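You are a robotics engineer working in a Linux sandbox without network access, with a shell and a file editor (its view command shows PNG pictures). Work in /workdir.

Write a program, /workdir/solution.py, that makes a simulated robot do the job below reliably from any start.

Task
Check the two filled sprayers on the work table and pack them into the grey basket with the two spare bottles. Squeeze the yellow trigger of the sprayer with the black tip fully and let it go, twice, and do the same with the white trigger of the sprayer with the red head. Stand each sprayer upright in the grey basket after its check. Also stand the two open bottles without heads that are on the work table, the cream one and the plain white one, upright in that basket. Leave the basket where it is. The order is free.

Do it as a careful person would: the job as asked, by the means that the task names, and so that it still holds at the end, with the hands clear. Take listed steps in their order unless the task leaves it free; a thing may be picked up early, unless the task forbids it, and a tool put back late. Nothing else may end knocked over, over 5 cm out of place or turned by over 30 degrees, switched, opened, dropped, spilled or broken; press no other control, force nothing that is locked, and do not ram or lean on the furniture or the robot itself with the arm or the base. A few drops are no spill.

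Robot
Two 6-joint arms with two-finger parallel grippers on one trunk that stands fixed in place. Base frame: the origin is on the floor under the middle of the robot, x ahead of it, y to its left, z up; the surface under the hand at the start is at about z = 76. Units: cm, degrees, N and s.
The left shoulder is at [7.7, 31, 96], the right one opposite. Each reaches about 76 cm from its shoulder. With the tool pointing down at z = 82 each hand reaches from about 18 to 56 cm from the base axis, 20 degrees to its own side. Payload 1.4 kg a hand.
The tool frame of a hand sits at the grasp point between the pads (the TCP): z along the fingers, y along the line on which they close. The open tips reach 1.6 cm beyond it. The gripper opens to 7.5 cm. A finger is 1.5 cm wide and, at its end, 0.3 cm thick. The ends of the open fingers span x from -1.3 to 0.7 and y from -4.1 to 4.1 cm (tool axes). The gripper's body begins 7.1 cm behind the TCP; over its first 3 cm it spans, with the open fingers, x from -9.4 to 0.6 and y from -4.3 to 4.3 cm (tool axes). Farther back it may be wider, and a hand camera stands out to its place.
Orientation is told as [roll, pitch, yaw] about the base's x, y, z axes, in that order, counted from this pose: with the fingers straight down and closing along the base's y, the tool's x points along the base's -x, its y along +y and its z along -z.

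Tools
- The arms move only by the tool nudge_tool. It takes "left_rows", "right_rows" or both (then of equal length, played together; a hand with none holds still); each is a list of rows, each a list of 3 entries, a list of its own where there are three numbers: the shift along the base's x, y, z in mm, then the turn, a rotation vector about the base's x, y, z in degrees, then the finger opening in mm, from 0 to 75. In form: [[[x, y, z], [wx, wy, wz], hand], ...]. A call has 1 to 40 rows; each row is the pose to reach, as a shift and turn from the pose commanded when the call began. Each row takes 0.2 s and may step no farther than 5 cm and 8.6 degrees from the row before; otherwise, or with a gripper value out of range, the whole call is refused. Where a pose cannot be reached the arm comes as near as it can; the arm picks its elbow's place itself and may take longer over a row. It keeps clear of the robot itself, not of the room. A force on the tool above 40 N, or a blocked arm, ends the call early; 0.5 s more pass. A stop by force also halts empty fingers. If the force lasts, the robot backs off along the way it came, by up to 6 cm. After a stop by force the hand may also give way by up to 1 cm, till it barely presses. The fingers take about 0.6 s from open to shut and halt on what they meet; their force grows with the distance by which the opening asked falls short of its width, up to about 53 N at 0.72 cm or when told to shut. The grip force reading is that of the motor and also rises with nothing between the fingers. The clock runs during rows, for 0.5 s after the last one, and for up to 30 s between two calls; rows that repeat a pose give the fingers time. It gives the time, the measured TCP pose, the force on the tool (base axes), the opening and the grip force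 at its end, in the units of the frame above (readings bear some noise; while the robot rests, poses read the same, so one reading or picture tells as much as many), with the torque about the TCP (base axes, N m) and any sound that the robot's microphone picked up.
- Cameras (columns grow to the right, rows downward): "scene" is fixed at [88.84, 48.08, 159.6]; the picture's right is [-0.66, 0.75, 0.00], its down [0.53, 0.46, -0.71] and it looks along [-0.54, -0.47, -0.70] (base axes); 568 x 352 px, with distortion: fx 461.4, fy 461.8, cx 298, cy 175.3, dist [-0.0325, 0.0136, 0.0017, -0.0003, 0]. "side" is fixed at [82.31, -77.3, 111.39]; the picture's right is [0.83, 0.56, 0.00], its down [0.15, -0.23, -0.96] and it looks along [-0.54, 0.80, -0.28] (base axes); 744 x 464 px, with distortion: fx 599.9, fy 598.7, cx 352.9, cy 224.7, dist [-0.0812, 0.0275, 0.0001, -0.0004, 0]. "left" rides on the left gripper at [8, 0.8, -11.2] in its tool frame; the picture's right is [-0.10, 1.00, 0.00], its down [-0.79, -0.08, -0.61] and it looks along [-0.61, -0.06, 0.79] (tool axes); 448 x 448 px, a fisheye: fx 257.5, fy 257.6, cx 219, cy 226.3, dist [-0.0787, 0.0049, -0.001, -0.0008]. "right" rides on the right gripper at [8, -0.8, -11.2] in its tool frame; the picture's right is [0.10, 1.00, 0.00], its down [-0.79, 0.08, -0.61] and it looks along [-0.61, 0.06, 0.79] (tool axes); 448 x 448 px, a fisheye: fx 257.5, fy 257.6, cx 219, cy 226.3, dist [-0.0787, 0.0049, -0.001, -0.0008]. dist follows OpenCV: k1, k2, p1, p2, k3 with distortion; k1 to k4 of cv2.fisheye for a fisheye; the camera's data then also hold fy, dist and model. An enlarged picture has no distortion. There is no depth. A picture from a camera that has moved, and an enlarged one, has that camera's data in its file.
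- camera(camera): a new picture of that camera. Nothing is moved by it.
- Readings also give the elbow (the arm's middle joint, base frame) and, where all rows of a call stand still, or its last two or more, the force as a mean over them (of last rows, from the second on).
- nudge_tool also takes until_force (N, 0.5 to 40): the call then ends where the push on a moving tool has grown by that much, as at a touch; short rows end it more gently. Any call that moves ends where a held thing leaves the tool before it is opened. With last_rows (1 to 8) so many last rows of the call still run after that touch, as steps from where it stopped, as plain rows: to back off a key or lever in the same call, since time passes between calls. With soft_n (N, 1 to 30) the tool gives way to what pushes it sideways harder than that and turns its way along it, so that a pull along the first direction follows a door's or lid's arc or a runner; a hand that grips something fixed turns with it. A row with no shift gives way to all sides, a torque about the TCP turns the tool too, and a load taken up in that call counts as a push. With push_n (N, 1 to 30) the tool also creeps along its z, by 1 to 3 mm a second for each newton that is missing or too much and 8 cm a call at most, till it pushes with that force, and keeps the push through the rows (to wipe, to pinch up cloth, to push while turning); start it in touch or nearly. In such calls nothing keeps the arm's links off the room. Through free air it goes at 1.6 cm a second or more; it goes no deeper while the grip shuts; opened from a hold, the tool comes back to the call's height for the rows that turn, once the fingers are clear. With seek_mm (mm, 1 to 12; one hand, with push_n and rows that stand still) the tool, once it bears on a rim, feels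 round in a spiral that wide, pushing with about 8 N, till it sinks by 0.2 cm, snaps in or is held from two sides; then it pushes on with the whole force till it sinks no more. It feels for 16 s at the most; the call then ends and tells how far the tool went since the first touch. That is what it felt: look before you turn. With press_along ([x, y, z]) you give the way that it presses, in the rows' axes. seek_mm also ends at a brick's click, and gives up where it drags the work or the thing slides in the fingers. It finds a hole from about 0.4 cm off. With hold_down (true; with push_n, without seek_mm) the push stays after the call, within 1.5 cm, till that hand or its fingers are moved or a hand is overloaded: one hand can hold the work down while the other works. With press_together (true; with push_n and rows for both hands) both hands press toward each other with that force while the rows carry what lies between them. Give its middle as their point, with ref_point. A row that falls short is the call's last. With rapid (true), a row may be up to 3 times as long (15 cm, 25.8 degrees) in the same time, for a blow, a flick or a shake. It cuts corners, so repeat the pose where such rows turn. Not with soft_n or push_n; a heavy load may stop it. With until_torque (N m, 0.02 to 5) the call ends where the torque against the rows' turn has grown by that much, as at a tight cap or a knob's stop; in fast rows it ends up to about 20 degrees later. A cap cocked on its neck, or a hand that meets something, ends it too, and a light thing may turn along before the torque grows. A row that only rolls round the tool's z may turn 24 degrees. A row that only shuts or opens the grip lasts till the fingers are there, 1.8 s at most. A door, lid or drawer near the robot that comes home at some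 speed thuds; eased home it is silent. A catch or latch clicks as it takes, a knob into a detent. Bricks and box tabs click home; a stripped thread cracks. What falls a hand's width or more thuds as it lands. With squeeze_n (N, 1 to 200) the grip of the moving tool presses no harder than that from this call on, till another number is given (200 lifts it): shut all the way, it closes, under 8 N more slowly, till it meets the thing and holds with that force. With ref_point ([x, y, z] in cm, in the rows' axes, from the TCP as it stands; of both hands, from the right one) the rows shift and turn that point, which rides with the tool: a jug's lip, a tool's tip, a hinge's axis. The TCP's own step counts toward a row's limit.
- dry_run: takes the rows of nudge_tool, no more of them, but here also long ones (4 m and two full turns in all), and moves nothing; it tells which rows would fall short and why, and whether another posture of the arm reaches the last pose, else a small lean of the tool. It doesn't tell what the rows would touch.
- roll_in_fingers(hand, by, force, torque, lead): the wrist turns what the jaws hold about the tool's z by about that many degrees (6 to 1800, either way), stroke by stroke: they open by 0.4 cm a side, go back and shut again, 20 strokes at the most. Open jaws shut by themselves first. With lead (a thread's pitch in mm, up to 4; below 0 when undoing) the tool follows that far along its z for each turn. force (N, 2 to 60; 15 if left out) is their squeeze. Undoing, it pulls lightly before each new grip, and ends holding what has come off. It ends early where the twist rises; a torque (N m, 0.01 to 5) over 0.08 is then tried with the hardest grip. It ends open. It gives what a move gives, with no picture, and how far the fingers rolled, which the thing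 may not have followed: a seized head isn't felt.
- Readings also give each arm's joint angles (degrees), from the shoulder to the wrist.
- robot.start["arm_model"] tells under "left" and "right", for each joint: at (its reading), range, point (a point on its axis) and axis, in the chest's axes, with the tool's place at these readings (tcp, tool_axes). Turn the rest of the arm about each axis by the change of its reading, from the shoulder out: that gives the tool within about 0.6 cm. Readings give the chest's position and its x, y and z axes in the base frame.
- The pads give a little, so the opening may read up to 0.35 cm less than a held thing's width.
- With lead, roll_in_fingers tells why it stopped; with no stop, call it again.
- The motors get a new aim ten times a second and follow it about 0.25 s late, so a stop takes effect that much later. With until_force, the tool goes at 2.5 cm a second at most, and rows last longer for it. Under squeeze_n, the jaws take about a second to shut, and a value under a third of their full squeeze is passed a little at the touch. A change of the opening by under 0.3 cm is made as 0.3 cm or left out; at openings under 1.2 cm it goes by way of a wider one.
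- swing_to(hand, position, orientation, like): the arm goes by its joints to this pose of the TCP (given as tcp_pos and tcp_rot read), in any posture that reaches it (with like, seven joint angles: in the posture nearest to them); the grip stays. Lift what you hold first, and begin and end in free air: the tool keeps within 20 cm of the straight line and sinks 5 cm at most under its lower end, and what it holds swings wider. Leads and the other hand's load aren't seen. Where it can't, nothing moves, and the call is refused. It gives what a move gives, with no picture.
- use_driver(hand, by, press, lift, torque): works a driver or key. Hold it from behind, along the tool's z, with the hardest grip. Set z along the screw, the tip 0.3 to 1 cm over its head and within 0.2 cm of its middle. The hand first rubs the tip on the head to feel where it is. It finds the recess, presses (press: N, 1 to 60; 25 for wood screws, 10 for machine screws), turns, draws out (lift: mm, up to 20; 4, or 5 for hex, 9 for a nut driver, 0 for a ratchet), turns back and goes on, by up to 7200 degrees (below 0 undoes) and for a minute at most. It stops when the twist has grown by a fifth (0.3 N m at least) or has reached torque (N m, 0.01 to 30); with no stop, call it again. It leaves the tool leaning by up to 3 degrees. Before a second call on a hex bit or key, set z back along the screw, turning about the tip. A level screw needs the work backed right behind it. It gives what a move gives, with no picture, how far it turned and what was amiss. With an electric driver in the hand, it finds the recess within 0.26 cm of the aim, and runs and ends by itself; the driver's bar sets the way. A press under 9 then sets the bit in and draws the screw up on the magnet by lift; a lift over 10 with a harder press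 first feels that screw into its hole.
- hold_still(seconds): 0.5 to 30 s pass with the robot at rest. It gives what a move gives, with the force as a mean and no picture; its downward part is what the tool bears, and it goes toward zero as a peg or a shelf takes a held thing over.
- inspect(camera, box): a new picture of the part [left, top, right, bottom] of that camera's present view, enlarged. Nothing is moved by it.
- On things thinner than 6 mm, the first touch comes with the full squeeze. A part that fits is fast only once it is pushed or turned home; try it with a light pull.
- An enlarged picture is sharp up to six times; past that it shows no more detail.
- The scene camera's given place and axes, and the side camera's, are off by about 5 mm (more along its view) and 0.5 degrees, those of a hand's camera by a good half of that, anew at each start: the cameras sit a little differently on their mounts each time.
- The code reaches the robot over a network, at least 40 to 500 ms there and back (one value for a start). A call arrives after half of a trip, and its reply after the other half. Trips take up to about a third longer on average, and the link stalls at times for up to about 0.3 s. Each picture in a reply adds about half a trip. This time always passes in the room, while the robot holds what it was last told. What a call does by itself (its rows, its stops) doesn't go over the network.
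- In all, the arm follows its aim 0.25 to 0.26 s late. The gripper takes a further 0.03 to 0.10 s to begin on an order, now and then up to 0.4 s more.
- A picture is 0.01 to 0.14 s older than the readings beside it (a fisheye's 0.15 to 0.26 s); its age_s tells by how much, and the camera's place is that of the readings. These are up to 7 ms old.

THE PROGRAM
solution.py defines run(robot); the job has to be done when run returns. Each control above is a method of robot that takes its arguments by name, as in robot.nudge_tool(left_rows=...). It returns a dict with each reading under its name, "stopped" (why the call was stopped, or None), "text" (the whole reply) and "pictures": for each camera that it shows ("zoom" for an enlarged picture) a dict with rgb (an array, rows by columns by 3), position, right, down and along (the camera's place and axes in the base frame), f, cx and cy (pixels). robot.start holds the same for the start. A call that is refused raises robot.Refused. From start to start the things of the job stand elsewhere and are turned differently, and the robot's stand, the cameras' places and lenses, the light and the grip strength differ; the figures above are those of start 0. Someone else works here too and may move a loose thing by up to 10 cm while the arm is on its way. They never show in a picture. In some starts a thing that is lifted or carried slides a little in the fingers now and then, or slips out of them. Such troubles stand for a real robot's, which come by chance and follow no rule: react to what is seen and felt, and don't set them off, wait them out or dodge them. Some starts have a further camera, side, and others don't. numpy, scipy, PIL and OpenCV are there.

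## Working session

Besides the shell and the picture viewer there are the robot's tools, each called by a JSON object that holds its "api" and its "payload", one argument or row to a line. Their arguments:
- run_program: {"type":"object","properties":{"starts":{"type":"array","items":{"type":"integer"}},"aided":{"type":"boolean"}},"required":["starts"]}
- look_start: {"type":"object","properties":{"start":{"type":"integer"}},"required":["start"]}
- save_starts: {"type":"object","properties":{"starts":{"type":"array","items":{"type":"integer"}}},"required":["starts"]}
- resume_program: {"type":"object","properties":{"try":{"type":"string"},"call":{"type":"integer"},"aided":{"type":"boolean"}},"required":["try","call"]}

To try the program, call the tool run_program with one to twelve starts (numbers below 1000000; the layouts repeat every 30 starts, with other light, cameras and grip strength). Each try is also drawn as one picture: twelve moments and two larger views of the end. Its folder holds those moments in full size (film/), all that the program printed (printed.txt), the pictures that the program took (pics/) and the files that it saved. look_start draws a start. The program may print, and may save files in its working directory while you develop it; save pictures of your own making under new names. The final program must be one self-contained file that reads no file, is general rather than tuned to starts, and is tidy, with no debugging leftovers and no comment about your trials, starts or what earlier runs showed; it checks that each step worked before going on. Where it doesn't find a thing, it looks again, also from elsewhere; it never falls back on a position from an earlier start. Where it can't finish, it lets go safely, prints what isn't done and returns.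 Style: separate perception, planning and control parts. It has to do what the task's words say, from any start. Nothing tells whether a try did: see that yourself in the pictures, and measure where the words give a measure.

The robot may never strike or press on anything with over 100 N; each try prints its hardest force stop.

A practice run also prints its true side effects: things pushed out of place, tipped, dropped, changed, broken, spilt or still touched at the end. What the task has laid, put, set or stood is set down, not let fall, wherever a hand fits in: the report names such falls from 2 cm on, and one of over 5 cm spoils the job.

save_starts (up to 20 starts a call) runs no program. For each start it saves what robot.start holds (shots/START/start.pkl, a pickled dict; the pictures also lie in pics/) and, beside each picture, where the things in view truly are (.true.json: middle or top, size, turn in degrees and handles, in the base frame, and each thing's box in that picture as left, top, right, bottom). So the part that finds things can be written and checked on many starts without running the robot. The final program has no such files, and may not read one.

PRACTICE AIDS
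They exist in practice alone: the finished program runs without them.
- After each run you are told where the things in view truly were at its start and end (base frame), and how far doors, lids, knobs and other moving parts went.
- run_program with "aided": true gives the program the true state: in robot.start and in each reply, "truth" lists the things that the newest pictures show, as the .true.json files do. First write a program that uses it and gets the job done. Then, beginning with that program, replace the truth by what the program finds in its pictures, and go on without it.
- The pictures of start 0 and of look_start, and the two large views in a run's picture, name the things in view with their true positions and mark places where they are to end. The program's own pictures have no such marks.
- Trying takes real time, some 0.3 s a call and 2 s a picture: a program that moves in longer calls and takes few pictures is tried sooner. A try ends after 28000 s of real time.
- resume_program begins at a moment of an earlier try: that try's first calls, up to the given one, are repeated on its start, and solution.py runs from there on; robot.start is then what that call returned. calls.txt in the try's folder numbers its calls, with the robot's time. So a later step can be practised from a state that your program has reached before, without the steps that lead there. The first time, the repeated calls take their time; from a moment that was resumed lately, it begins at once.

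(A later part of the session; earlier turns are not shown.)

{"api": "run_program", "payload": {
  "starts": [51004,51010,51012,51013,51022,51024,51028,51002,51021,51006],
  "aided": true
}}

```text
start 51004: the program ran to its end; ended at 506 s after 299 calls; force stops 0; side effects: none; picture: runs/034_start51004/film.png
truly, at the start (base frame, cm): black-tipped spray head trigger middle [32.0, 30.4, 92.4], turned to -0.0 degrees (shut 0.0, open 20.0); spray bottle middle [32.0, 27.0, 83.7], turned -90.0 degrees; grey basket top [45.9, -1.1, 76.3], turned -19.0 degrees; red spray head trigger middle [32.0, -30.5, 92.4], turned to -0.0 degrees (shut 0.0, open 20.0); spray bottle middle [32.0, -27.0, 83.7], turned 90.0 degrees; spray bottle middle [44.6, -29.4, 83.7], turned -95.0 degrees; spray bottle middle [59.3, 26.9, 83.7], turned -160.0 degrees; black-tipped spray head middle [32.0, 27.4, 86.8], turned -90.0 degrees; red spray head middle [32.0, -27.4, 86.8], turned 90.0 degrees; black-tipped spray head nozzle middle [32.0, 31.9, 96.3], turned to 90.0 degrees (shut 0.0, open 90.0); red spray head nozzle middle [32.0, -31.9, 96.3], turned to 90.0 degrees (shut 0.0, open 90.0); basket middle [45.9, -1.1, 81.3], turned -19.0 degrees
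truly, at the end (base frame, cm): black-tipped spray head trigger middle [41.8, 9.6, 92.7], turned to -0.0 degrees (shut 0.0, open 20.0); spray bottle middle [39.5, 7.0, 84.0], turned -132.0 degrees; grey basket top [45.9, -1.1, 76.3], turned -19.0 degrees; red spray head trigger middle [56.8, -7.1, 92.7], turned to -0.0 degrees (shut 0.0, open 20.0); spray bottle middle [53.7, -8.5, 84.0], turned -156.0 degrees; spray bottle middle [41.7, -4.4, 84.0], turned -60.0 degrees; spray bottle middle [50.6, 2.2, 84.0], turned 155.0 degrees; black-tipped spray head nozzle middle [42.7, 10.6, 96.6], turned to 90.0 degrees (shut 0.0, open 90.0); black-tipped spray head middle [39.7, 7.3, 87.1], turned -132.0 degrees; red spray head middle [54.0, -8.3, 87.1], turned -156.0 degrees; red spray head nozzle middle [58.1, -6.5, 96.6], turned to 90.0 degrees (shut 0.0, open 90.0)
truly, parts that move: black-tipped spray head trigger turns from 0 (shut) to 20 (open) degrees: -0 at the start, -0 to 20 on the way, -0 at the end; red spray head trigger turns from 0 (shut) to 20 (open) degrees: -0 at the start, -0 to 20 on the way, -0 at the end; black-tipped spray head nozzle turns from 0 (shut) to 90 (open) degrees: 90 at the start, 90 to 90 on the way, 90 at the end; red spray head nozzle turns from 0 (shut) to 90 (open) degrees: 90 at the start, 90 to 90 on the way, 90 at the end
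The job is done.

start 51010: the program ran to its end; ended at 580 s after 451 calls; force stops 0; side effects: none; picture: runs/034_start51010/film.png
truly, at the start (base frame, cm): black-tipped spray head trigger middle [32.0, 25.4, 92.4], turned to -0.0 degrees (shut 0.0, open 20.0); spray bottle middle [32.0, 22.0, 83.7], turned -90.0 degrees; grey basket top [43.7, -4.3, 76.3], turned 159.0 degrees; red spray head trigger middle [32.0, -35.5, 92.4], turned to -0.0 degrees (shut 0.0, open 20.0); spray bottle middle [32.0, -32.0, 83.7], turned 90.0 degrees; spray bottle middle [48.3, -43.1, 83.7], turned 177.0 degrees; spray bottle middle [60.9, 22.6, 83.7], turned -76.0 degrees; red spray head middle [32.0, -32.4, 86.8], turned 90.0 degrees; red spray head nozzle middle [32.0, -36.9, 96.3], turned to 90.0 degrees (shut 0.0, open 90.0); black-tipped spray head middle [32.0, 22.4, 86.8], turned -90.0 degrees; black-tipped spray head nozzle middle [32.0, 26.9, 96.3], turned to 90.0 degrees (shut 0.0, open 90.0); basket middle [43.7, -4.3, 81.3], turned 159.0 degrees
truly, at the end (base frame, cm): black-tipped spray head trigger middle [33.7, 25.8, 92.4], turned to -0.0 degrees (shut 0.0, open 20.0); spray bottle middle [34.5, 22.4, 83.7], turned -77.0 degrees; grey basket top [43.7, -4.3, 76.3], turned 159.0 degrees; red spray head trigger middle [32.0, -35.5, 92.4], turned to -0.0 degrees (shut 0.0, open 20.0); spray bottle middle [32.0, -32.0, 83.7], turned 90.0 degrees; spray bottle middle [48.3, -43.1, 83.7], turned 177.0 degrees; spray bottle middle [60.9, 22.6, 83.7], turned -76.0 degrees; black-tipped spray head nozzle middle [33.4, 27.2, 96.3], turned to 90.0 degrees (shut 0.0, open 90.0); red spray head nozzle middle [32.0, -36.9, 96.3],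 turned to 90.0 degrees (shut 0.0, open 90.0); red spray head middle [32.0, -32.4, 86.8], turned 90.0 degrees; black-tipped spray head middle [34.4, 22.8, 86.8], turned -77.0 degrees; basket middle [43.7, -4.3, 81.3], turned 159.0 degrees
truly, parts that move: black-tipped spray head trigger turns from 0 (shut) to 20 (open) degrees: -0 at the start, -0 to -0 on the way, -0 at the end; red spray head trigger turns from 0 (shut) to 20 (open) degrees: -0 at the start, -0 to -0 on the way, -0 at the end; red spray head nozzle turns from 0 (shut) to 90 (open) degrees: 90 at the start, 90 to 90 on the way, 90 at the end; black-tipped spray head nozzle turns from 0 (shut) to 90 (open) degrees: 90 at the start, 90 to 90 on the way, 90 at the end
Setback: the left arm stopped in row 7 (left hand): the held thing left the tool; the commanded pose is now the measured one.
Setback: the hand does not line up with the sprayer with the black tip.
Setback: the hand does not line up with the sprayer with the black tip.
Setback: the hand does not line up with the sprayer with the black tip.
Setback: the hand does not line up with the sprayer with the black tip.
Setback: the hand does not line up with the sprayer with the black tip.
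Setback: the hand does not line up with the sprayer with the black tip.
Setback: the hand does not line up with the sprayer with the black tip.
Setback: the hand does not line up with the sprayer with the black tip.
Setback: the hand does not line up with the sprayer with the black tip.
Not done: the sprayer with the red head is not checked; the sprayer with the black tip is not checked; the sprayer with the red head does not stand in the basket; the sprayer with the black tip does not stand in the basket; the first open bottle does not stand in the basket; the second open bottle does not stand in the basket.

start 51012: the program ran to its end; ended at 394 s after 282 calls; force stops 0; side effects: none; picture: runs/034_start51012/film.png
truly, at the start (base frame, cm): black-tipped spray head trigger middle [42.0, 30.4, 92.4], turned to -0.0 degrees (shut 0.0, open 20.0); spray bottle middle [42.0, 27.0, 83.7], turned -90.0 degrees; grey basket top [56.8, -2.7, 76.3], turned -88.0 degrees; red spray head trigger middle [42.0, -30.5, 92.4], turned to -0.0 degrees (shut 0.0, open 20.0); spray bottle middle [42.0, -27.0, 83.7], turned 90.0 degrees; spray bottle middle [58.0, -32.4, 83.7], turned -177.0 degrees; spray bottle middle [61.2, 24.5, 83.7], turned -169.0 degrees; red spray head middle [42.0, -27.4, 86.8], turned 90.0 degrees; black-tipped spray head middle [42.0, 27.4, 86.8], turned -90.0 degrees; red spray head nozzle middle [42.0, -31.9, 96.3], turned to 90.0 degrees (shut 0.0, open 90.0); black-tipped spray head nozzle middle [42.0, 31.9, 96.3], turned to 90.0 degrees (shut 0.0, open 90.0); basket middle [56.8, -2.7, 81.3], turned -88.0 degrees
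truly, at the end (base frame, cm): black-tipped spray head trigger middle [65.3, 5.1, 92.7], turned to -0.0 degrees (shut 0.0, open 20.0); spray bottle middle [62.1, 6.5, 84.0], turned 157.0 degrees; grey basket top [56.8, -2.7, 76.3], turned -88.0 degrees; red spray head trigger middle [55.1, -14.7, 92.7], turned to -0.0 degrees (shut 0.0, open 20.0); spray bottle middle [52.6, -12.4, 84.0], turned 137.0 degrees; spray bottle middle [62.2, -5.3, 84.0], turned 179.0 degrees; spray bottle middle [52.6, -0.3, 84.0], turned 163.0 degrees; red spray head nozzle middle [56.1, -15.7, 96.6], turned to 90.0 degrees (shut 0.0, open 90.0); red spray head middle [52.9, -12.6, 87.1], turned 137.0 degrees
truly, parts that move: black-tipped spray head trigger turns from 0 (shut) to 20 (open) degrees: -0 at the start, -0 to 20 on the way, -0 at the end; red spray head trigger turns from 0 (shut) to 20 (open) degrees: -0 at the start, -0 to 20 on the way, -0 at the end; red spray head nozzle turns from 0 (shut) to 90 (open) degrees: 90 at the start, 90 to 90 on the way, 90 at the end; black-tipped spray head nozzle turns from 0 (shut) to 90 (open) degrees: 90 at the start, 90 to 90 on the way, 90 at the end
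Setback: the right arm did not get where it was sent.
The job is done.

start 51013: the program ran to its end; ended at 447 s after 280 calls; force stops 0; side effects: none; picture: runs/034_start51013/film.png
truly, at the start (base frame, cm): black-tipped spray head trigger middle [42.0, 30.4, 92.4], turned to -0.0 degrees (shut 0.0, open 20.0); spray bottle middle [42.0, 27.0, 83.7], turned -90.0 degrees; grey basket top [53.7, -0.4, 76.3], turned 23.0 degrees; red spray head trigger middle [42.0, -30.5, 92.4], turned to -0.0 degrees (shut 0.0, open 20.0); spray bottle middle [42.0, -27.0, 83.7], turned 90.0 degrees; spray bottle middle [53.8, -39.9, 83.7], turned -1.0 degrees; spray bottle middle [66.1, 29.5, 83.7], turned -159.0 degrees; red spray head middle [42.0, -27.4, 86.8], turned 90.0 degrees; black-tipped spray head middle [42.0, 27.4, 86.8], turned -90.0 degrees; red spray head nozzle middle [42.0, -31.9, 96.3], turned to 90.0 degrees (shut 0.0, open 90.0); black-tipped spray head nozzle middle [42.0, 31.9, 96.3], turned to 90.0 degrees (shut 0.0, open 90.0); basket middle [53.7, -0.4, 81.3], turned 23.0 degrees
truly, at the end (base frame, cm): black-tipped spray head trigger middle [61.6, -2.0, 92.7], turned to -0.0 degrees (shut 0.0, open 20.0); spray bottle middle [58.5, -3.6, 84.0], turned -154.0 degrees; grey basket top [53.7, -0.4, 76.3], turned 23.0 degrees; red spray head trigger middle [50.5, -6.6, 92.7], turned to -0.0 degrees (shut 0.0, open 20.0); spray bottle middle [47.5, -8.2, 84.0], turned -152.0 degrees; spray bottle middle [49.3, 2.9, 84.0], turned 48.0 degrees; spray bottle middle [60.6, 7.3, 84.0], turned -166.0 degrees; red spray head middle [47.8, -8.0, 87.1], turned -152.0 degrees; red spray head nozzle middle [51.8, -5.9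, 96.6], turned to 90.0 degrees (shut 0.0, open 90.0)
truly, parts that move: black-tipped spray head trigger turns from 0 (shut) to 20 (open) degrees: -0 at the start, -0 to 20 on the way, -0 at the end; red spray head trigger turns from 0 (shut) to 20 (open) degrees: -0 at the start, -0 to 20 on the way, -0 at the end; red spray head nozzle turns from 0 (shut) to 90 (open) degrees: 90 at the start, 90 to 90 on the way, 90 at the end; black-tipped spray head nozzle turns from 0 (shut) to 90 (open) degrees: 90 at the start, 90 to 90 on the way, 90 at the end
The job is done.

start 51022: the program ran to its end; ended at 452 s after 308 calls; force stops 0; side effects: none; picture: runs/034_start51022/film.png
truly, at the start (base frame, cm): black-tipped spray head trigger middle [32.0, 35.4, 92.4], turned to -0.0 degrees (shut 0.0, open 20.0); spray bottle middle [32.0, 32.0, 83.7], turned -90.0 degrees; grey basket top [39.9, 2.5, 76.3], turned -177.0 degrees; red spray head trigger middle [32.0, -25.5, 92.4], turned to -0.0 degrees (shut 0.0, open 20.0); spray bottle middle [32.0, -22.0, 83.7], turned 90.0 degrees; spray bottle middle [49.7, -22.8, 83.7], turned 89.0 degrees; spray bottle middle [50.1, 30.0, 83.7], turned -9.0 degrees; red spray head middle [32.0, -22.4, 86.8], turned 90.0 degrees; red spray head nozzle middle [32.0, -26.9, 96.3], turned to 90.0 degrees (shut 0.0, open 90.0); black-tipped spray head middle [32.0, 32.4, 86.8], turned -90.0 degrees; black-tipped spray head nozzle middle [32.0, 36.9, 96.3], turned to 90.0 degrees (shut 0.0, open 90.0); basket middle [39.9, 2.5, 81.3], turned -177.0 degrees
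truly, at the end (base frame, cm): black-tipped spray head trigger middle [33.3, 4.0, 92.7], turned to -0.0 degrees (shut 0.0, open 20.0); spray bottle middle [30.8, 6.3, 84.0], turned 136.0 degrees; grey basket top [39.9, 2.5, 76.3], turned -177.0 degrees; red spray head trigger middle [46.2, 5.1, 92.7], turned to -0.0 degrees (shut 0.0, open 20.0); spray bottle middle [43.3, 6.9, 84.0], turned 149.0 degrees; spray bottle middle [37.8, -2.3, 84.0], turned 121.0 degrees; spray bottle middle [49.5, -1.9, 84.0], turned -76.0 degrees; black-tipped spray head middle [31.1, 6.1, 87.1], turned 136.0 degrees; black-tipped spray head nozzle middle [34.3, 3.0, 96.6], turned to 90.0 degrees (shut 0.0, open 90.0); red spray head middle [43.6, 6.7, 87.1], turned 149.0 degrees; red spray head nozzle middle [47.4, 4.4, 96.6], turned to 90.0 degrees (shut 0.0, open 90.0); basket middle [39.9, 2.5, 81.3], turned -177.0 degrees
truly, parts that move: black-tipped spray head trigger turns from 0 (shut) to 20 (open) degrees: -0 at the start, -0 to 20 on the way, -0 at the end; red spray head trigger turns from 0 (shut) to 20 (open) degrees: -0 at the start, -0 to 20 on the way, -0 at the end; red spray head nozzle turns from 0 (shut) to 90 (open) degrees: 90 at the start, 90 to 90 on the way, 90 at the end; black-tipped spray head nozzle turns from 0 (shut) to 90 (open) degrees: 90 at the start, 90 to 90 on the way, 90 at the end
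The job is done.

start 51024: the program ran to its end; ended at 418 s after 282 calls; force stops 0; side effects: none; picture: runs/034_start51024/film.png
truly, at the start (base frame, cm): black-tipped spray head trigger middle [42.0, 30.4, 92.4], turned to -0.0 degrees (shut 0.0, open 20.0); spray bottle middle [42.0, 27.0, 83.7], turned -90.0 degrees; grey basket top [48.0, -0.3, 76.3], turned 84.0 degrees; red spray head trigger middle [42.0, -30.5, 92.4], turned to -0.0 degrees (shut 0.0, open 20.0); spray bottle middle [42.0, -27.0, 83.7], turned 90.0 degrees; spray bottle middle [60.1, -24.7, 83.7], turned -87.0 degrees; spray bottle middle [61.3, 33.3, 83.7], turned -19.0 degrees; red spray head middle [42.0, -27.4, 86.8], turned 90.0 degrees; black-tipped spray head nozzle middle [42.0, 31.9, 96.3], turned to 90.0 degrees (shut 0.0, open 90.0); red spray head nozzle middle [42.0, -31.9, 96.3], turned to 90.0 degrees (shut 0.0, open 90.0); black-tipped spray head middle [42.0, 27.4, 86.8], turned -90.0 degrees; basket middle [48.0, -0.3, 81.3], turned 84.0 degrees
truly, at the end (base frame, cm): black-tipped spray head trigger middle [45.1, -11.8, 92.7], turned to -0.0 degrees (shut 0.0, open 20.0); spray bottle middle [42.7, -9.3, 84.0], turned 134.0 degrees; grey basket top [48.0, -0.3, 76.3], turned 84.0 degrees; red spray head trigger middle [55.8, -6.3, 92.7], turned to -0.0 degrees (shut 0.0, open 20.0); spray bottle middle [53.0, -4.2, 84.0], turned 143.0 degrees; spray bottle middle [43.7, 3.4, 84.0], turned -50.0 degrees; spray bottle middle [53.9, 7.8, 84.0], turned -32.0 degrees; black-tipped spray head nozzle middle [46.1, -12.8, 96.6], turned to 90.0 degrees (shut 0.0, open 90.0); black-tipped spray head middle [43.0, -9.6, 87.1], turned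 134.0 degrees; red spray head nozzle middle [56.9, -7.1, 96.6], turned to 90.0 degrees (shut 0.0, open 90.0); red spray head middle [53.3, -4.4, 87.1], turned 143.0 degrees
truly, parts that move: black-tipped spray head trigger turns from 0 (shut) to 20 (open) degrees: -0 at the start, -0 to 20 on the way, -0 at the end; red spray head trigger turns from 0 (shut) to 20 (open) degrees: -0 at the start, -0 to 20 on the way, -0 at the end; black-tipped spray head nozzle turns from 0 (shut) to 90 (open) degrees: 90 at the start, 90 to 90 on the way, 90 at the end; red spray head nozzle turns from 0 (shut) to 90 (open) degrees: 90 at the start, 90 to 90 on the way, 90 at the end; seedling turns from -85 (shut) to 85 (open) degrees: 0 at the start, 0 to 0 on the way, 0 at the end
The job is done.

start 51028: the program ran to its end; ended at 445 s after 314 calls; force stops 0; side effects: none; picture: runs/034_start51028/film.png
truly, at the start (base frame, cm): black-tipped spray head trigger middle [32.0, 30.5, 92.4], turned to -0.0 degrees (shut 0.0, open 20.0); spray bottle middle [32.0, 27.0, 83.7], turned -90.0 degrees; grey basket top [35.0, -1.4, 76.3], turned 93.0 degrees; red spray head trigger middle [32.0, -30.5, 92.4], turned to -0.0 degrees (shut 0.0, open 20.0); spray bottle middle [32.0, -27.0, 83.7], turned 90.0 degrees; spray bottle middle [47.0, -30.9, 83.7], turned -88.0 degrees; spray bottle middle [60.3, 33.5, 83.7], turned 21.0 degrees; red spray head middle [32.0, -27.4, 86.8], turned 90.0 degrees; black-tipped spray head middle [32.0, 27.4, 86.8], turned -90.0 degrees; basket middle [35.0, -1.4, 81.3], turned 93.0 degrees; red spray head nozzle middle [32.0, -31.9, 96.3], turned to 90.0 degrees (shut 0.0, open 90.0); black-tipped spray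 head nozzle middle [32.0, 31.9, 96.3], turned to 90.0 degrees (shut 0.0, open 90.0)
truly, at the end (base frame, cm): black-tipped spray head trigger middle [28.2, 3.2, 92.7], turned to -0.0 degrees (shut 0.0, open 20.0); spray bottle middle [30.4, 0.5, 84.0], turned -51.0 degrees; grey basket top [35.0, -1.4, 76.3], turned 93.0 degrees; red spray head trigger middle [42.7, 5.6, 92.7], turned to -0.0 degrees (shut 0.0, open 20.0); spray bottle middle [39.9, 7.5, 84.0], turned 146.0 degrees; spray bottle middle [31.1, -10.4, 84.0], turned -49.0 degrees; spray bottle middle [40.1, -4.2, 84.0], turned -27.0 degrees; black-tipped spray head nozzle middle [27.3, 4.3, 96.6], turned to 90.0 degrees (shut 0.0, open 90.0); red spray head middle [40.2, 7.3, 87.1], turned 146.0 degrees; red spray head nozzle middle [43.9, 4.8, 96.6], turned to 90.0 degrees (shut 0.0, open 90.0); black-tipped spray head middle [30.1, 0.8, 87.1], turned -51.0 degrees; basket middle [35.0, -1.4, 81.3], turned 93.0 degrees
truly, parts that move: black-tipped spray head trigger turns from 0 (shut) to 20 (open) degrees: -0 at the start, -0 to 20 on the way, -0 at the end; red spray head trigger turns from 0 (shut) to 20 (open) degrees: -0 at the start, -0 to 20 on the way, -0 at the end; red spray head nozzle turns from 0 (shut) to 90 (open) degrees: 90 at the start, 90 to 90 on the way, 90 at the end; black-tipped spray head nozzle turns from 0 (shut) to 90 (open) degrees: 90 at the start, 90 to 90 on the way, 90 at the end; seedling turns from -85 (shut) to 85 (open) degrees: 0 at the start, 0 to 0 on the way, 0 at the end; seedling turns from -85 (shut) to 85 (open) degrees: 0 at the start, 0 to 0 on the way, 0 at the end; seedling turns from -85 (shut) to 85 (open) degrees: 0 at the start, 0 to 0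 on the way, 0 at the end
The job is done.

start 51002: the program ran to its end; ended at 428 s after 311 calls; force stops 0; side effects: none; picture: runs/034_start51002/film.png
truly, at the start (base frame, cm): black-tipped spray head trigger middle [32.0, 35.4, 92.4], turned to -0.0 degrees (shut 0.0, open 20.0); spray bottle middle [32.0, 32.0, 83.7], turned -90.0 degrees; grey basket top [35.4, 1.8, 76.3], turned 83.0 degrees; red spray head trigger middle [32.0, -25.5, 92.4], turned to -0.0 degrees (shut 0.0, open 20.0); spray bottle middle [32.0, -22.0, 83.7], turned 90.0 degrees; spray bottle middle [49.1, -23.4, 83.7], turned -5.0 degrees; spray bottle middle [52.9, 40.5, 83.7], turned 109.0 degrees; black-tipped spray head middle [32.0, 32.4, 86.8], turned -90.0 degrees; black-tipped spray head nozzle middle [32.0, 36.9, 96.3], turned to 90.0 degrees (shut 0.0, open 90.0); red spray head middle [32.0, -22.4, 86.8], turned 90.0 degrees; basket middle [35.4, 1.8, 81.3], turned 83.0 degrees; red spray head nozzle middle [32.0, -26.9, 96.3], turned to 90.0 degrees (shut 0.0, open 90.0)
truly, at the end (base frame, cm): black-tipped spray head trigger middle [34.2, 9.2, 92.7], turned to -0.0 degrees (shut 0.0, open 20.0); spray bottle middle [31.4, 11.3, 84.0], turned 144.0 degrees; grey basket top [35.4, 1.8, 76.3], turned 83.0 degrees; red spray head trigger middle [36.6, -9.2, 92.7], turned to -0.0 degrees (shut 0.0, open 20.0); spray bottle middle [39.4, -7.3, 84.0], turned 34.0 degrees; spray bottle middle [40.8, 4.6, 84.0], turned 1.0 degrees; spray bottle middle [30.6, -0.8, 84.0], turned 45.0 degrees; red spray head nozzle middle [35.4, -10.0, 96.6], turned to 90.0 degrees (shut 0.0, open 90.0); black-tipped spray head middle [31.7, 11.1, 87.1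], turned 144.0 degrees; black-tipped spray head nozzle middle [35.3, 8.4, 96.6], turned to 90.0 degrees (shut 0.0, open 90.0); red spray head middle [39.1, -7.5, 87.1], turned 34.0 degrees; basket middle [35.4, 1.8, 81.3], turned 83.0 degrees
truly, parts that move: black-tipped spray head trigger turns from 0 (shut) to 20 (open) degrees: -0 at the start, -0 to 20 on the way, -0 at the end; red spray head trigger turns from 0 (shut) to 20 (open) degrees: -0 at the start, -0 to 20 on the way, -0 at the end; black-tipped spray head nozzle turns from 0 (shut) to 90 (open) degrees: 90 at the start, 90 to 90 on the way, 90 at the end; red spray head nozzle turns from 0 (shut) to 90 (open) degrees: 90 at the start, 90 to 90 on the way, 90 at the end; seedling turns from -85 (shut) to 85 (open) degrees: 0 at the start, 0 to 0 on the way, 0 at the end; seedling turns from -85 (shut) to 85 (open) degrees: 0 at the start, 0 to 0 on the way, 0 at the end; seedling turns from -85 (shut) to 85 (open) degrees: 0 at the start, 0 to 0 on the way, 0 at the end
The job is done.

start 51021: the program ran to its end; ended at 430 s after 274 calls; force stops 0; side effects: none; picture: runs/034_start51021/film.png
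truly, at the start (base frame, cm): black-tipped spray head trigger middle [42.0, 35.4, 92.4], turned to -0.0 degrees (shut 0.0, open 20.0); spray bottle middle [42.0, 32.0, 83.7], turned -90.0 degrees; grey basket top [61.9, 9.0, 76.3], turned 167.0 degrees; red spray head trigger middle [42.0, -25.5, 92.4], turned to -0.0 degrees (shut 0.0, open 20.0); spray bottle middle [42.0, -22.0, 83.7], turned 90.0 degrees; spray bottle middle [67.8, -21.5, 83.7], turned -2.0 degrees; spray bottle middle [64.8, 41.0, 83.7], turned 94.0 degrees; black-tipped spray head nozzle middle [42.0, 36.9, 96.3], turned to 90.0 degrees (shut 0.0, open 90.0); red spray head middle [42.0, -22.4, 86.8], turned 90.0 degrees; black-tipped spray head middle [42.0, 32.4, 86.8], turned -90.0 degrees; red spray head nozzle middle [42.0, -26.9, 96.3], turned to 90.0 degrees (shut 0.0, open 90.0); basket middle [61.9, 9.0, 81.3], turned 167.0 degrees
truly, at the end (base frame, cm): black-tipped spray head trigger middle [64.0, 13.2, 92.7], turned to -0.0 degrees (shut 0.0, open 20.0); spray bottle middle [60.7, 14.2, 84.0], turned 164.0 degrees; grey basket top [61.9, 9.0, 76.3], turned 167.0 degrees; red spray head trigger middle [75.2, 10.1, 92.7], turned to -0.0 degrees (shut 0.0, open 20.0); spray bottle middle [71.9, 11.0, 84.0], turned 164.0 degrees; spray bottle middle [52.2, 6.8, 84.0], turned 30.0 degrees; spray bottle middle [64.1, 3.5, 84.0], turned 74.0 degrees; black-tipped spray head middle [61.0, 14.1, 87.1], turned 164.0 degrees; black-tipped spray head nozzle middle [65.3, 12.8, 96.6], turned to 90.0 degrees (shut 0.0, open 90.0)
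truly, parts that move: black-tipped spray head trigger turns from 0 (shut) to 20 (open) degrees: -0 at the start, -0 to 20 on the way, -0 at the end; red spray head trigger turns from 0 (shut) to 20 (open) degrees: -0 at the start, -0 to 20 on the way, -0 at the end; black-tipped spray head nozzle turns from 0 (shut) to 90 (open) degrees: 90 at the start, 90 to 90 on the way, 90 at the end; red spray head nozzle turns from 0 (shut) to 90 (open) degrees: 90 at the start, 90 to 90 on the way, 90 at the end; seedling turns from -85 (shut) to 85 (open) degrees: 0 at the start, 0 to 0 on the way, 0 at the end
The job is done.

start 51006: the program ran to its end; ended at 411 s after 296 calls; force stops 0; side effects: none; picture: runs/034_start51006/film.png
truly, at the start (base frame, cm): black-tipped spray head trigger middle [32.0, 30.4, 92.4], turned to -0.0 degrees (shut 0.0, open 20.0); spray bottle middle [32.0, 27.0, 83.7], turned -90.0 degrees; grey basket top [50.6, 2.9, 76.3], turned 1.0 degrees; red spray head trigger middle [32.0, -30.5, 92.4], turned to -0.0 degrees (shut 0.0, open 20.0); spray bottle middle [32.0, -27.0, 83.7], turned 90.0 degrees; spray bottle middle [55.1, -30.9, 83.7], turned 92.0 degrees; spray bottle middle [55.2, 32.4, 83.7], turned 91.0 degrees; red spray head middle [32.0, -27.4, 86.8], turned 90.0 degrees; black-tipped spray head middle [32.0, 27.4, 86.8], turned -90.0 degrees; red spray head nozzle middle [32.0, -31.9, 96.3], turned to 90.0 degrees (shut 0.0, open 90.0); black-tipped spray head nozzle middle [32.0, 31.9, 96.3], turned to 90.0 degrees (shut 0.0, open 90.0); basket middle [50.6, 2.9, 81.3], turned 1.0 degrees
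truly, at the end (base frame, cm): black-tipped spray head trigger middle [38.9, 9.0, 92.7], turned to -0.0 degrees (shut 0.0, open 20.0); spray bottle middle [41.8, 7.1, 84.0], turned -33.0 degrees; grey basket top [50.6, 2.9, 76.3], turned 1.0 degrees; red spray head trigger middle [62.8, -4.0, 92.7], turned to -0.0 degrees (shut 0.0, open 20.0); spray bottle middle [59.8, -2.2, 84.0], turned 149.0 degrees; spray bottle middle [48.1, -1.6, 84.0], turned 127.0 degrees; spray bottle middle [53.7, 7.7, 84.0], turned 78.0 degrees; black-tipped spray head nozzle middle [37.7, 9.8, 96.6], turned to 90.0 degrees (shut 0.0, open 90.0); black-tipped spray head middle [41.5, 7.3, 87.1], turned -33.0 degrees
truly, parts that move: black-tipped spray head trigger turns from 0 (shut) to 20 (open) degrees: -0 at the start, -0 to 20 on the way, -0 at the end; red spray head trigger turns from 0 (shut) to 20 (open) degrees: -0 at the start, -0 to 20 on the way, -0 at the end; red spray head nozzle turns from 0 (shut) to 90 (open) degrees: 90 at the start, 90 to 90 on the way, 90 at the end; black-tipped spray head nozzle turns from 0 (shut) to 90 (open) degrees: 90 at the start, 90 to 90 on the way, 90 at the end
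The job is done.
```

```bash
cd /workdir && python3 sm.py runs/034_* | cut -c1-220; sed -n 1,110p runs/034_start51010/dev.txt | cut -c1-170
```

```text
== runs/034_start51002
PICK black left 1.5 p15 g1.83
CHECK black left 1.7 sq4.79/20.0/53.0/1 sq4.75/18.0/53.4/1
PICK red right 1.4 p30n g1.87
CHECK red right 1.8 !! ["right hand out of reach, approached as far as the arm can: row 7 (row 7: the arm woul !! ["right hand out of reach, approached as far as the arm can: row 2 (row 2: the arm woul sq4.77/20.0/53.5/1
PICK second right 1.8 p35 g3.67
PICK red right 1.6 p40n g1.89 !! ["right hand out of reach, approached as far as the arm can: row 1 (row 1: the arm can'
PICK black left 1.6 p20 g1.83
PICK first left 1.9 p35 g3.36 056:bottle e1.0 t2/1
The job is done.
== runs/034_start51004
PICK black left 1.4 p10 g1.82
CHECK black left 1.8 sq4.75/20.0/53.9/1 sq4.75/20.0/54.7/1
PICK red right 1.4 p10 g1.85
CHECK red right 1.8 sq4.75/20.0/54.1/1 sq4.72/20.0/54.1/1
PICK red right 1.7 p45 g1.82
PICK second left 1.8 p35 g3.37
PICK first right 1.9 p35 g3.53
PICK black right 1.5 p65 g1.82
The job is done.
== runs/034_start51006
PICK red right 1.5 p20 g1.83
CHECK red right 1.6 sq4.79/20.0/57.3/1 sq4.75/20.0/57.4/1
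PICK black left 1.2 p5n g1.83
CHECK black left 1.8 sq4.75/18.0/57.4/1 sq4.75/20.0/57.6/1
PICK red left 1.6 p65 g1.83
PICK first left 1.8 p45 g3.36
PICK second right 1.9 p35 g3.4
PICK black left 1.6 p40n g1.83
The job is done.
== runs/034_start51010
PICK black left 1.4 p25n g1.83
Setback: the left arm stopped in row 7 (left hand): the held thing left the tool; the commanded pose is now the measured one.
CHECK black left 1.7 !! ["left hand out of reach, approached as far as the arm can: row 11 (row 11: the arm wou !! ["left hand out of reach, approached as far as the arm can: row 2 (row 2: the arm would !! ["left hand ou
Setback: the hand does not line up with the sprayer with the black tip.
CHECK black left 1.7 !! ["left hand out of reach, approached as far as the arm can: row 11 (row 11: the arm wou !! ["left hand out of reach, approached as far as the arm can: row 2 (row 2: the arm would !! ["left hand ou
Setback: the hand does not line up with the sprayer with the black tip.
CHECK black left 1.8 !! ["left hand out of reach, approached as far as the arm can: row 2 (row 2: the arm would !! ["left hand out of reach, approached as far as the arm can: row 2 (row 2: the arm would !! ["left hand ou
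Setback: the hand does not line up with the sprayer with the black tip.
CHECK black left 1.8 !! ["left hand out of reach, approached as far as the arm can: row 11 (row 11: the arm wou !! ["left hand out of reach, approached as far as the arm can: row 2 (row 2: the arm would !! ["left hand ou
Setback: the hand does not line up with the sprayer with the black tip.
CHECK black left 1.7 !! ["left hand out of reach, approached as far as the arm can: row 11 (row 11: the arm wou !! ["left hand out of reach, approached as far as the arm can: row 2 (row 2: the arm would !! ["left hand ou
Setback: the hand does not line up with the sprayer with the black tip.
CHECK black left 1.8 !! ["left hand out of reach, approached as far as the arm can: row 2 (row 2: the arm would !! ["left hand out of reach, approached as far as the arm can: row 2 (row 2: the arm would !! ["left hand ou
Setback: the hand does not line up with the sprayer with the black tip.
CHECK black left 1.8 !! ["left hand out of reach, approached as far as the arm can: row 2 (row 2: the arm would !! ["left hand out of reach, approached as far as the arm can: row 2 (row 2: the arm would !! ["left hand ou
Setback: the hand does not line up with the sprayer with the black tip.
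CHECK black left 1.8 !! ["left hand out of reach, approached as far as the arm can: row 2 (row 2: the arm would !! ["left hand out of reach, approached as far as the arm can: row 2 (row 2: the arm would !! ["left hand ou
Setback: the hand does not line up with the sprayer with the black tip.
CHECK black left 1.8 !! ["left hand out of reach, approached as far as the arm can: row 2 (row 2: the arm would !! ["left hand out of reach, approached as far as the arm can: row 2 (row 2: the arm would !! ["left hand ou
Setback: the hand does not line up with the sprayer with the black tip.
Not done: the sprayer with the red head is not checked; the sprayer with the black tip is not checked; the sprayer with the red head does not stand in the basket; the sprayer with the black tip does n
== runs/034_start51012
CHECK black left 2.0 sq4.76/20.0/55.2/1 sq4.76/20.0/55.1/1
CHECK red right 2.0 sq4.74/20.0/55.1/1 sq4.74/20.0/55.3/1
PICK first right 1.7 p55 g3.42
PICK black right 1.5 p70 g1.84 unsettled1.04
Setback: the right arm did not get where it was sent.
PICK black left 1.7 p60 g1.82
PICK second left 1.8 p45 g3.46 !! ["left hand out of reach, approached as far as the arm can: row 1 (row 1: the arm can't
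PICK red left 1.5 p70 g1.82
The job is done.
== runs/034_start51013
CHECK black left 2.0 sq4.78/20.0/51.6/1 sq4.75/18.0/51.6/1
CHECK red right 2.0 sq4.75/20.0/51.4/1 sq4.75/20.0/51.8/1
PICK first left 1.7 p55 g3.36
PICK second right 1.8 p45 g3.41
PICK black right 1.4 p75 g1.82
PICK red left 0.6 p75 g1.85
PICK red right 1.7 p40 g1.82
The job is done.
== runs/034_start51021
CHECK black left 2.0 sq4.74/20.0/58.9/1 sq4.74/20.0/59.3/1
CHECK red right 1.9 sq4.77/20.0/59.3/1 sq4.74/20.0/58.8/1
PICK red left 1.5 p75 g1.82 unsettled0.56
PICK first left 1.7 p55 g3.49
PICK second right 1.7 p55 g3.46
PICK black left 1.5 p10 g1.89
PICK black left 1.6 p50 g1.82
The job is done.
== runs/034_start51022
PICK black left 1.5 p25 g1.82
CHECK black left 1.7 sq4.78/20.0/52.7/1 sq4.77/20.0/53.3/1
PICK red right 1.5 p35n g1.89
CHECK red right 1.7 sq4.76/20.0/53.1/1 sq4.75/20.0/53.8/1
PICK first left 1.8 p45 g3.47
PICK red left 1.6 p50 g1.83
PICK second right 1.9 p35 g3.37
PICK black left 1.6 p35 g1.82
The job is done.
== runs/034_start51024
CHECK red right 2.0 sq4.76/20.0/57.0/1 sq4.76/20.0/57.9/1
CHECK black left 2.0 sq4.76/18.0/57.1/1 sq4.72/18.0/57.8/1
PICK second left 1.8 p35 g3.39
PICK red left 1.5 p70 g1.82
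PICK first right 1.8 p35 g3.33
PICK black left 1.4 p5 g1.89
PICK black left 1.7 p45 g1.82
The job is done.
== runs/034_start51028
PICK red right 1.3 p5 g1.88
CHECK red right 1.7 sq4.73/20.0/54.6/1 sq4.72/20.0/54.4/1
PICK black left 1.3 p5n g1.82
CHECK black left 1.7 sq4.75/20.0/54.4/1 sq4.73/20.0/54.7/1
PICK second left 1.8 p35 g3.54
PICK red left 1.6 p60 g1.83 !! ["left hand out of reach, approached as far as the arm can: row 1 (row 1: the arm can't
PICK first right 2.0 p35 g3.44
PICK black left 1.5 p40n g1.83
The job is done.

   detect grey basket [43.5 -3.5 76. ] 0.66 1.0 
   detect sprayer with the red head [ 32.1 -31.5  76. ] 0.71 2.0 
   detect sprayer with the black tip [32.3 22.5 76. ] 0.73 0.76 
   detect first open bottle [ 48.2 -43.   76. ] 0.96 2.0 
   detect second open bottle [60.9 22.9 76. ] 0.88 1.68 
 0.72/3.4 0.79/2.8 0.83/1.7 0.92/3.4 0.89/3.5
 0.72/3.4 0.79/2.8 0.84/1.8 0.92/3.4 0.89/3.5
   agree l 0.83 step [-0.8  0.1 -0.5 -0.8 -4.2  0.4]
   agree r 0.86 step [-0.6  0.  -0.9 -0.1 -4.9  4.9]
  look001 c8 lack tip[0.6, -0.3, 0.0] n bottle[0.3, -0.5, 0.0]
PICK sprayer with the black tip left 1.4 pitch 155 [ 1.5  0.  18.5]
 0.66/1.7 0.72/2.0 0.74/0.8 0.96/2.0 0.90/1.7
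 0.67/2.5 0.73/2.3 0.80/1.8 0.96/2.0 0.91/2.7
   agree l 0.80 step [ 0.1 -0.   0.1 -0.3  0.1 -0.1]
  look002 c12 lack tip[0.6, -0.3, 0.0] n bottle[0.4, -0.5, 0.0]
 0.65/1.7 0.73/2.0 0.79/0.7 0.96/2.0 0.90/1.7
 0.63/2.5 0.74/2.4 0.86/1.7 0.94/2.2 0.91/2.0
   agree l 0.77 step [-0.1 -0.   0.1 -0.1  0.   0.1]
  look003 c16 lack tip[0.6, -0.3, 0.0] n bottle[0.4, -0.4, -0.0]
   settle 4.62 0.54 0.21 sag [-0.2 -0.2 -0.2]
 0.00/0.0 0.00/0.0 0.00/0.0 0.00/0.0 0.00/0.0
   agree l 0.73 step [-0.  -0.1 -0.1 -0.   0.1 -0. ]
  look004 c19 lack tip[0.5, -0.3, -0.0] n bottle[0.4, -0.4, -0.0]
   gripped 1.83 41.9
   settle 1.20r 0.13 sag [ 0.4 -0.4  0.9]
 0.66/1.7 0.74/2.0 0.96/2.0 0.90/1.7
 0.65/2.4 0.74/2.2 0.91/2.2 0.90/1.9
   agree l 0.63 step [ 0.1  0.1  0.   0.1 -0.1  0. ]
  look005 c25 lack tip[0.6, -0.4, -0.1] tilt 1/1
   load 1.83 [ 1.55 -0.   18.26] 155 z 78.19 q [0.89 0.9 ]
Setback: the left arm stopped in row 7 (left hand): the held thing left the tool; the commanded pose is now the measured one.
 0.66/1.7 0.74/2.0 0.03/0.8   detect sprayer with the black tip [35.1 22.1 76. ] 0.73 0.79 
 0.96/2.0 0.89/1.7
 0.71/3.4 0.80/2.8 0.86/1.8 0.91/3.4 0.89/3.5
 0.71/3.4 0.80/2.8 0.85/1.8 0.91/3.4 0.89/3.5
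   agree l 0.83 step [ 0.  -0.  -0.1 -0.  -0.2 -0.1]
   agree r 0.86 step [ 0.1 -0.  -0.1  0.  -0.1 -0.1]
  look006 c34 lack tip[0.5, -0.4, 0.0] n bottle[0.3, -0.6, -0.0]
CHECK sprayer with the black tip left 1.7
 0.65/1.7 0.72/2.0 0.73/0.8 0.96/2.0 0.90/1.7
 0.71/2.1 0.73/2.0 0.80/1.5 0.95/2.0 0.83/2.0
   agree l 0.75 step [-0.   0.  -0.2  0.3  0.3 -0.3]
  look007 c39 lack tip[0.5, -0.4, 0.0] n bottle[0.3, -0.6, -0.0]
   !! ["left hand out of reach, approached as far as the arm can: row 11 (row 11: the arm would meet the robot's body; short by 0.3 cm and 0.0 degrees)"]
 0.66/1.7 0.73/2.0 0.73/0.8 0.95/2.0 0.90/1.7
 0.66/2.2 0.74/2.0 0.72/1.6 0.95/2.0 0.89/1.7
   agree l 0.68 step [ 0.2  0.   0.  -0.  -0.7 -0.2]
  look008 c43 lack tip[0.5, -0.3, -0.0] n bottle[0.3, -0.5, -0.0]
   !! ["left hand out of reach, approached as far as the arm can: row 2 (row 2: the arm would meet the robot's body; short by 0.7 cm and 0.0 degrees)"]
   !! ["left hand out of reach, approached as far as the arm can: row 2 (row 2: the arm would meet the robot's body; short by 0.7 cm and 0.0 degrees)"]
   !! ["left hand out of reach, approached as far as the arm can: row 2 (row 2: the arm would meet the robot's body; short by 0.7 cm and 0.0 degrees)"]
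   !! ["left hand out of reach, approached as far as the arm can: row 2 (row 2: the arm would meet the robot's body; short by 0.8 cm and 0.0 degrees)"]
   !! ["left hand out of reach, approached as far as the arm can: row 2 (row 2: the arm would meet the robot's body; short by 0.7 cm and 0.0 degrees)"]
   !! ["left hand out of reach, approached as far as the arm can: row 2 (row 2: the arm would meet the robot's body; short by 0.7 cm and 0.0 degrees)"]
   !! ["left hand out of reach, approached as far as the arm can: row 2 (row 2: the arm would meet the robot's body; short by 0.7 cm and 0.0 degrees)"]
   settle 2.22 2.20 2.20 2.20 2.20 2.20 2.20 sag [14.   0.9 -6.4]
 0.00/0.0 0.00/0.0 0.00/0.0 0.00/0.0 0.00/0.0
   agree l 0.68 step [ 0.   0.   0.   0.  -0.1  0. ]
  look009 c51 lack tip[0.5, -0.3, -0.0] n bottle[0.3, -0.5, -0.0]
   !! ["left hand out of reach, approached as far as the arm can: row 2 (row 2: the arm would meet the robot's body; short by 0.6 cm and 0.0 degrees)"]
   !! ["left hand out of reach, approached as far as the arm can: row 2 (row 2: the arm would meet the robot's body; short by 0.6 cm and 0.0 degrees)"]
   !! ["left hand out of reach, approached as far as the arm can: row 2 (row 2: the arm would meet the robot's body; short by 0.6 cm and 0.0 degrees)"]
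   !! ["left hand out of reach, approached as far as the arm can: row 2 (row 2: the arm would meet the robot's body; short by 0.6 cm and 0.0 degrees)"]
   !! ["left hand out of reach, approached as far as the arm can: row 2 (row 2: the arm would meet the robot's body; short by 0.6 cm and 0.0 degrees)"]
   !! ["left hand out of reach, approached as far as the arm can: row 2 (row 2: the arm would meet the robot's body; short by 0.7 cm and 0.0 degrees)"]
   !! ["left hand out of reach, approached as far as the arm can: row 2 (row 2: the arm would meet the robot's body; short by 0.5 cm and 0.0 degrees)"]
   settle 4.02 4.00 4.00 4.00 4.00 4.00 4.00 sag [ 39.6   3.  -16.9]
 0.00/0.0 0.00/0.0 0.00/0.0 0.00/0.0 0.00/0.0
   agree l 0.67 step [ 0.  0. -0.  0. -0.  0.]
  look010 c59 lack tip[0.5, -0.3, 0.0] n bottle[0.3, -0.5, -0.0]
   !! ["left hand out of reach, approached as far as the arm can: row 2 (row 2: the arm would meet the robot's body; short by 0.6 cm and 0.0 degrees)"]
   !! ["left hand out of reach, approached as far as the arm can: row 2 (row 2: the arm would meet the robot's body; short by 0.6 cm and 0.0 degrees)"]
   !! ["left hand out of reach, approached as far as the arm can: row 2 (row 2: the arm would meet the robot's body; short by 0.6 cm and 0.0 degrees)"]
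   !! ["left hand out of reach, approached as far as the arm can: row 2 (row 2: the arm would meet the robot's body; short by 0.5 cm and 0.0 degrees)"]
   !! ["left hand out of reach, approached as far as the arm can: row 2 (row 2: the arm would meet the robot's body; short by 0.6 cm and 0.0 degrees)"]
   !! ["left hand out of reach, approached as far as the arm can: row 2 (row 2: the arm would meet the robot's body; short by 0.5 cm and 0.0 degrees)"]
   !! ["left hand out of reach, approached as far as the arm can: row 2 (row 2: the arm would meet the robot's body; short by 0.5 cm and 0.0 degrees)"]
   settle 4.03 4.01 4.01 4.01 4.01 4.01 4.01 sag [ 65.2   5.1 -27.4]
 0.00/0.0 0.00/0.0 0.00/0.0 0.00/0.0 0.00/0.0
   agree l 0.67 step [-0.  0.  0.  0. -0.  0.]
  look011 c67 lack tip[0.5, -0.3, 0.0] n bottle[0.3, -0.5, -0.0]
   !! ["left hand out of reach, approached as far as the arm can: row 2 (row 2: the arm would meet the robot's body; short by 0.6 cm and 0.0 degrees)"]
   !! ["left hand out of reach, approached as far as the arm can: row 2 (row 2: the arm would meet the robot's body; short by 0.7 cm and 0.0 degrees)"]
   !! ["left hand out of reach, approached as far as the arm can: row 2 (row 2: the arm would meet the robot's body; short by 0.6 cm and 0.0 degrees)"]
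   !! ["left hand out of reach, approached as far as the arm can: row 2 (row 2: the arm would meet the robot's body; short by 0.6 cm and 0.0 degrees)"]
   !! ["left hand out of reach, approached as far as the arm can: row 2 (row 2: the arm would meet the robot's body; short by 0.6 cm and 0.0 degrees)"]
   !! ["left hand out of reach, approached as far as the arm can: row 2 (row 2: the arm would meet the robot's body; short by 0.6 cm and 0.0 degrees)"]
   !! ["left hand out of reach, approached as far as the arm can: row 2 (row 2: the arm would meet the robot's body; short by 0.6 cm and 0.0 degrees)"]
   settle 4.03 4.01 4.01 4.01 4.01 4.01 4.01 sag [ 90.8   7.1 -37.9]
 0.00/0.0 0.00/0.0 0.00/0.0 0.00/0.0 0.00/0.0
   agree l 0.67 step [-0.  0.  0.  0.  0. -0.]
  look012 c75 lack tip[0.5, -0.3, 0.0] n bottle[0.3, -0.5, -0.0]
Setback: the hand does not line up with the sprayer with the black tip.
 0.65/1.7 0.74/2.0 0.74/0.8 0.96/2.0 0.89/1.7
 0.72/3.5 0.80/2.8 0.83/1.8 0.91/3.5 0.89/3.5
 0.72/3.4 0.80/2.8 0.83/1.8 0.91/3.5 0.89/3.5
   agree l 0.82 step [ 0.1 -0.1 -0.  -0.1  0.2  0.2]
   agree r 0.86 step [ 0.   0.1 -0.  -0.   0.  -0. ]
  look013 c81 n bottle[0.2, -0.5, -0.0]
CHECK sprayer with the black tip left 1.7
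 0.65/1.7 0.72/2.0 0.75/0.8 0.96/2.0 0.90/1.7
 0.72/2.1 0.72/2.0 0.80/1.5 0.96/2.0 0.84/2.0
   agree l 0.78 step [-0.   0.1 -0.2  0.   0.3 -0.1]
  look014 c86 
   !! ["left hand out of reach, approached as far as the arm can: row 11 (row 11: the arm would meet the robot's body; short by 0.4 cm and 1.0 degrees)"]
 0.66/1.7 0.72/2.0 0.77/0.8 0.96/2.0 0.90/1.7
 0.66/2.2 0.73/2.0 0.72/1.6 0.96/2.0 0.90/1.7
   agree l 0.67 step [ 0.1  0.1  0.   0.  -0.7 -0.3]
  look015 c90 
```

```bash
cd /workdir && grep -h "out of reach" runs/*/dev.txt | sed -E 's/row [0-9]+//g; s/[0-9.]+ cm and [0-9.]+ degrees//' | cut -c1-200 | sort | uniq -c | sort -rn | head; grep -l "robot's body" runs/*/dev.txt; grep -n "CHECK red" -A16 runs/034_start51002/dev.txt | cut -c1-200; grep -n "PICK sprayer with the black tip right" -A42 runs/034_start51012/dev.txt | cut -c1-200
```

```text
    257    !! ["left hand out of reach, approached as far as the arm can:  (: the arm would meet the robot's body; short by )"]
      9    !! ["left hand out of reach, approached as far as the arm can:  (: the arm can't take that pose from this posture; short by )"]
      5    !! ["right hand out of reach, approached as far as the arm can:  (: the arm can't take that pose from this posture; short by )"]
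      2    !! ["right hand out of reach, approached as far as the arm can:  (: the arm would meet the robot's body; short by )"]
runs/014_start2/dev.txt
runs/034_start51002/dev.txt
runs/034_start51010/dev.txt
135:PICK sprayer with the black tip right 1.5 pitch 110 [ 0.8  0.  18. ]
136- 0.62/1.9 0.86/1.9 0.75/1.5 0.65/1.4 0.85/1.5
137- 0.64/2.1 0.86/1.9 0.80/2.5 0.65/1.4 0.81/2.0
138-   agree r 0.79 step [ 0.3 -0.4 -0.1  0.3  0.6 -0. ]
139-  look025 c118 
140- 0.64/2.0 0.85/1.9 0.79/1.3 0.65/1.4 0.85/1.5
141- 0.64/2.0 0.85/1.9 0.80/2.1 0.65/1.4 0.85/1.5
142-   agree r 0.79 step [ 0.2 -0.2 -0.2 -0.2  0.3  0.2]
143-  look026 c122 
144-   settle 5.08 0.29r 0.20 sag [ 0.2  0.2 -0.1]
145- 0.00/0.0 0.00/0.0 0.00/0.0 0.00/0.0 0.00/0.0
146-   agree r 0.59 step [ 0.1  0.  -0.  -0.   0.  -0. ]
147-  look027 c125 
148-   gripped 1.84 44.2
149-   settle 2.02r 1.90r 1.07r 1.28r 1.21r 1.15r 1.04r sag [ 0.5 -0.2 -0.4]
150- 0.64/2.0 0.85/1.9 0.66/1.4 0.85/1.5
151- 0.64/2.0 0.85/1.9 0.66/1.4 0.85/1.5
152-   agree r 0.00 step [-0.1  0.1  0.1 -0.2  0.   0.2]
153-  look028 c137 lack tip[0.3, -0.4, -0.1] tilt 0/0
154-   load 1.8 [ 1.050e+00 -2.000e-02  2.065e+01] 109 z 75.99 q [0.85 0.52]
155-Setback: the right arm did not get where it was sent.
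156- 0.64/2.0 0.86/1.9 0.66/1.4 0.86/1.5
157- 0.64/2.0 0.86/1.9 0.66/1.4 0.80/1.9
158-   agree r 0.41 step [ 0.2 -0.   0.1 -0.4  0.3 -0.2]
159-  look029 c144 lack tip[0.2, -0.3, -0.1] tilt 1/1
160-   load 1.8 [ 1.08  0.   20.67] 110 z 77.22 q [0.86 0.54]
161-   settle 0.20 sag [0.9 1.2 4.8]
162-   lower 1.18 -> 0.34 [0.8 1.1 4. ]
163-   lower 0.34 -> 0.08 [0.8 0.9 3.5]
164-   lower 0.08 -> 0.09 [0.7 0.6 2.6]
165- 0.64/2.0 0.85/1.9 0.63/1.4 0.86/1.5
166- 0.64/2.0 0.85/1.9 0.63/1.4 0.79/1.8
167-   agree r 0.30 step [-0.   0.   0.  -0.1 -0.  -0.2]
168-  look030 c151 lack tip[0.2, -0.3, -0.1] tilt 2/2
169-   load 1.8 [1.080e+00 2.000e-02 2.067e+01] 110 z 76.09 q [0.85 0.54]
170- 0.64/2.0 0.85/1.9 0.13/1.7   detect sprayer with the black tip [42.8 27.  76. ] 0.76 1.71 
171- 0.64/1.4 0.86/1.5
172- 0.65/2.0 0.85/1.9 0.78/2.2 0.64/1.4 0.82/1.8
173-   agree r 0.74 step [-0.1 -0.1  0.1  0.  -0.1 -0.2]
174-  look031 c156 
175- 0.64/2.0 0.85/1.9 0.76/1.7 0.62/1.4 0.86/1.5
176- 0.69/3.7 0.84/3.7 0.77/3.7 0.64/3.2 0.84/2.5
177- 0.69/3.7 0.83/3.7 0.77/3.7 0.64/3.2 0.84/2.5
```

View /workdir/runs/034_start51010/look009.jpg

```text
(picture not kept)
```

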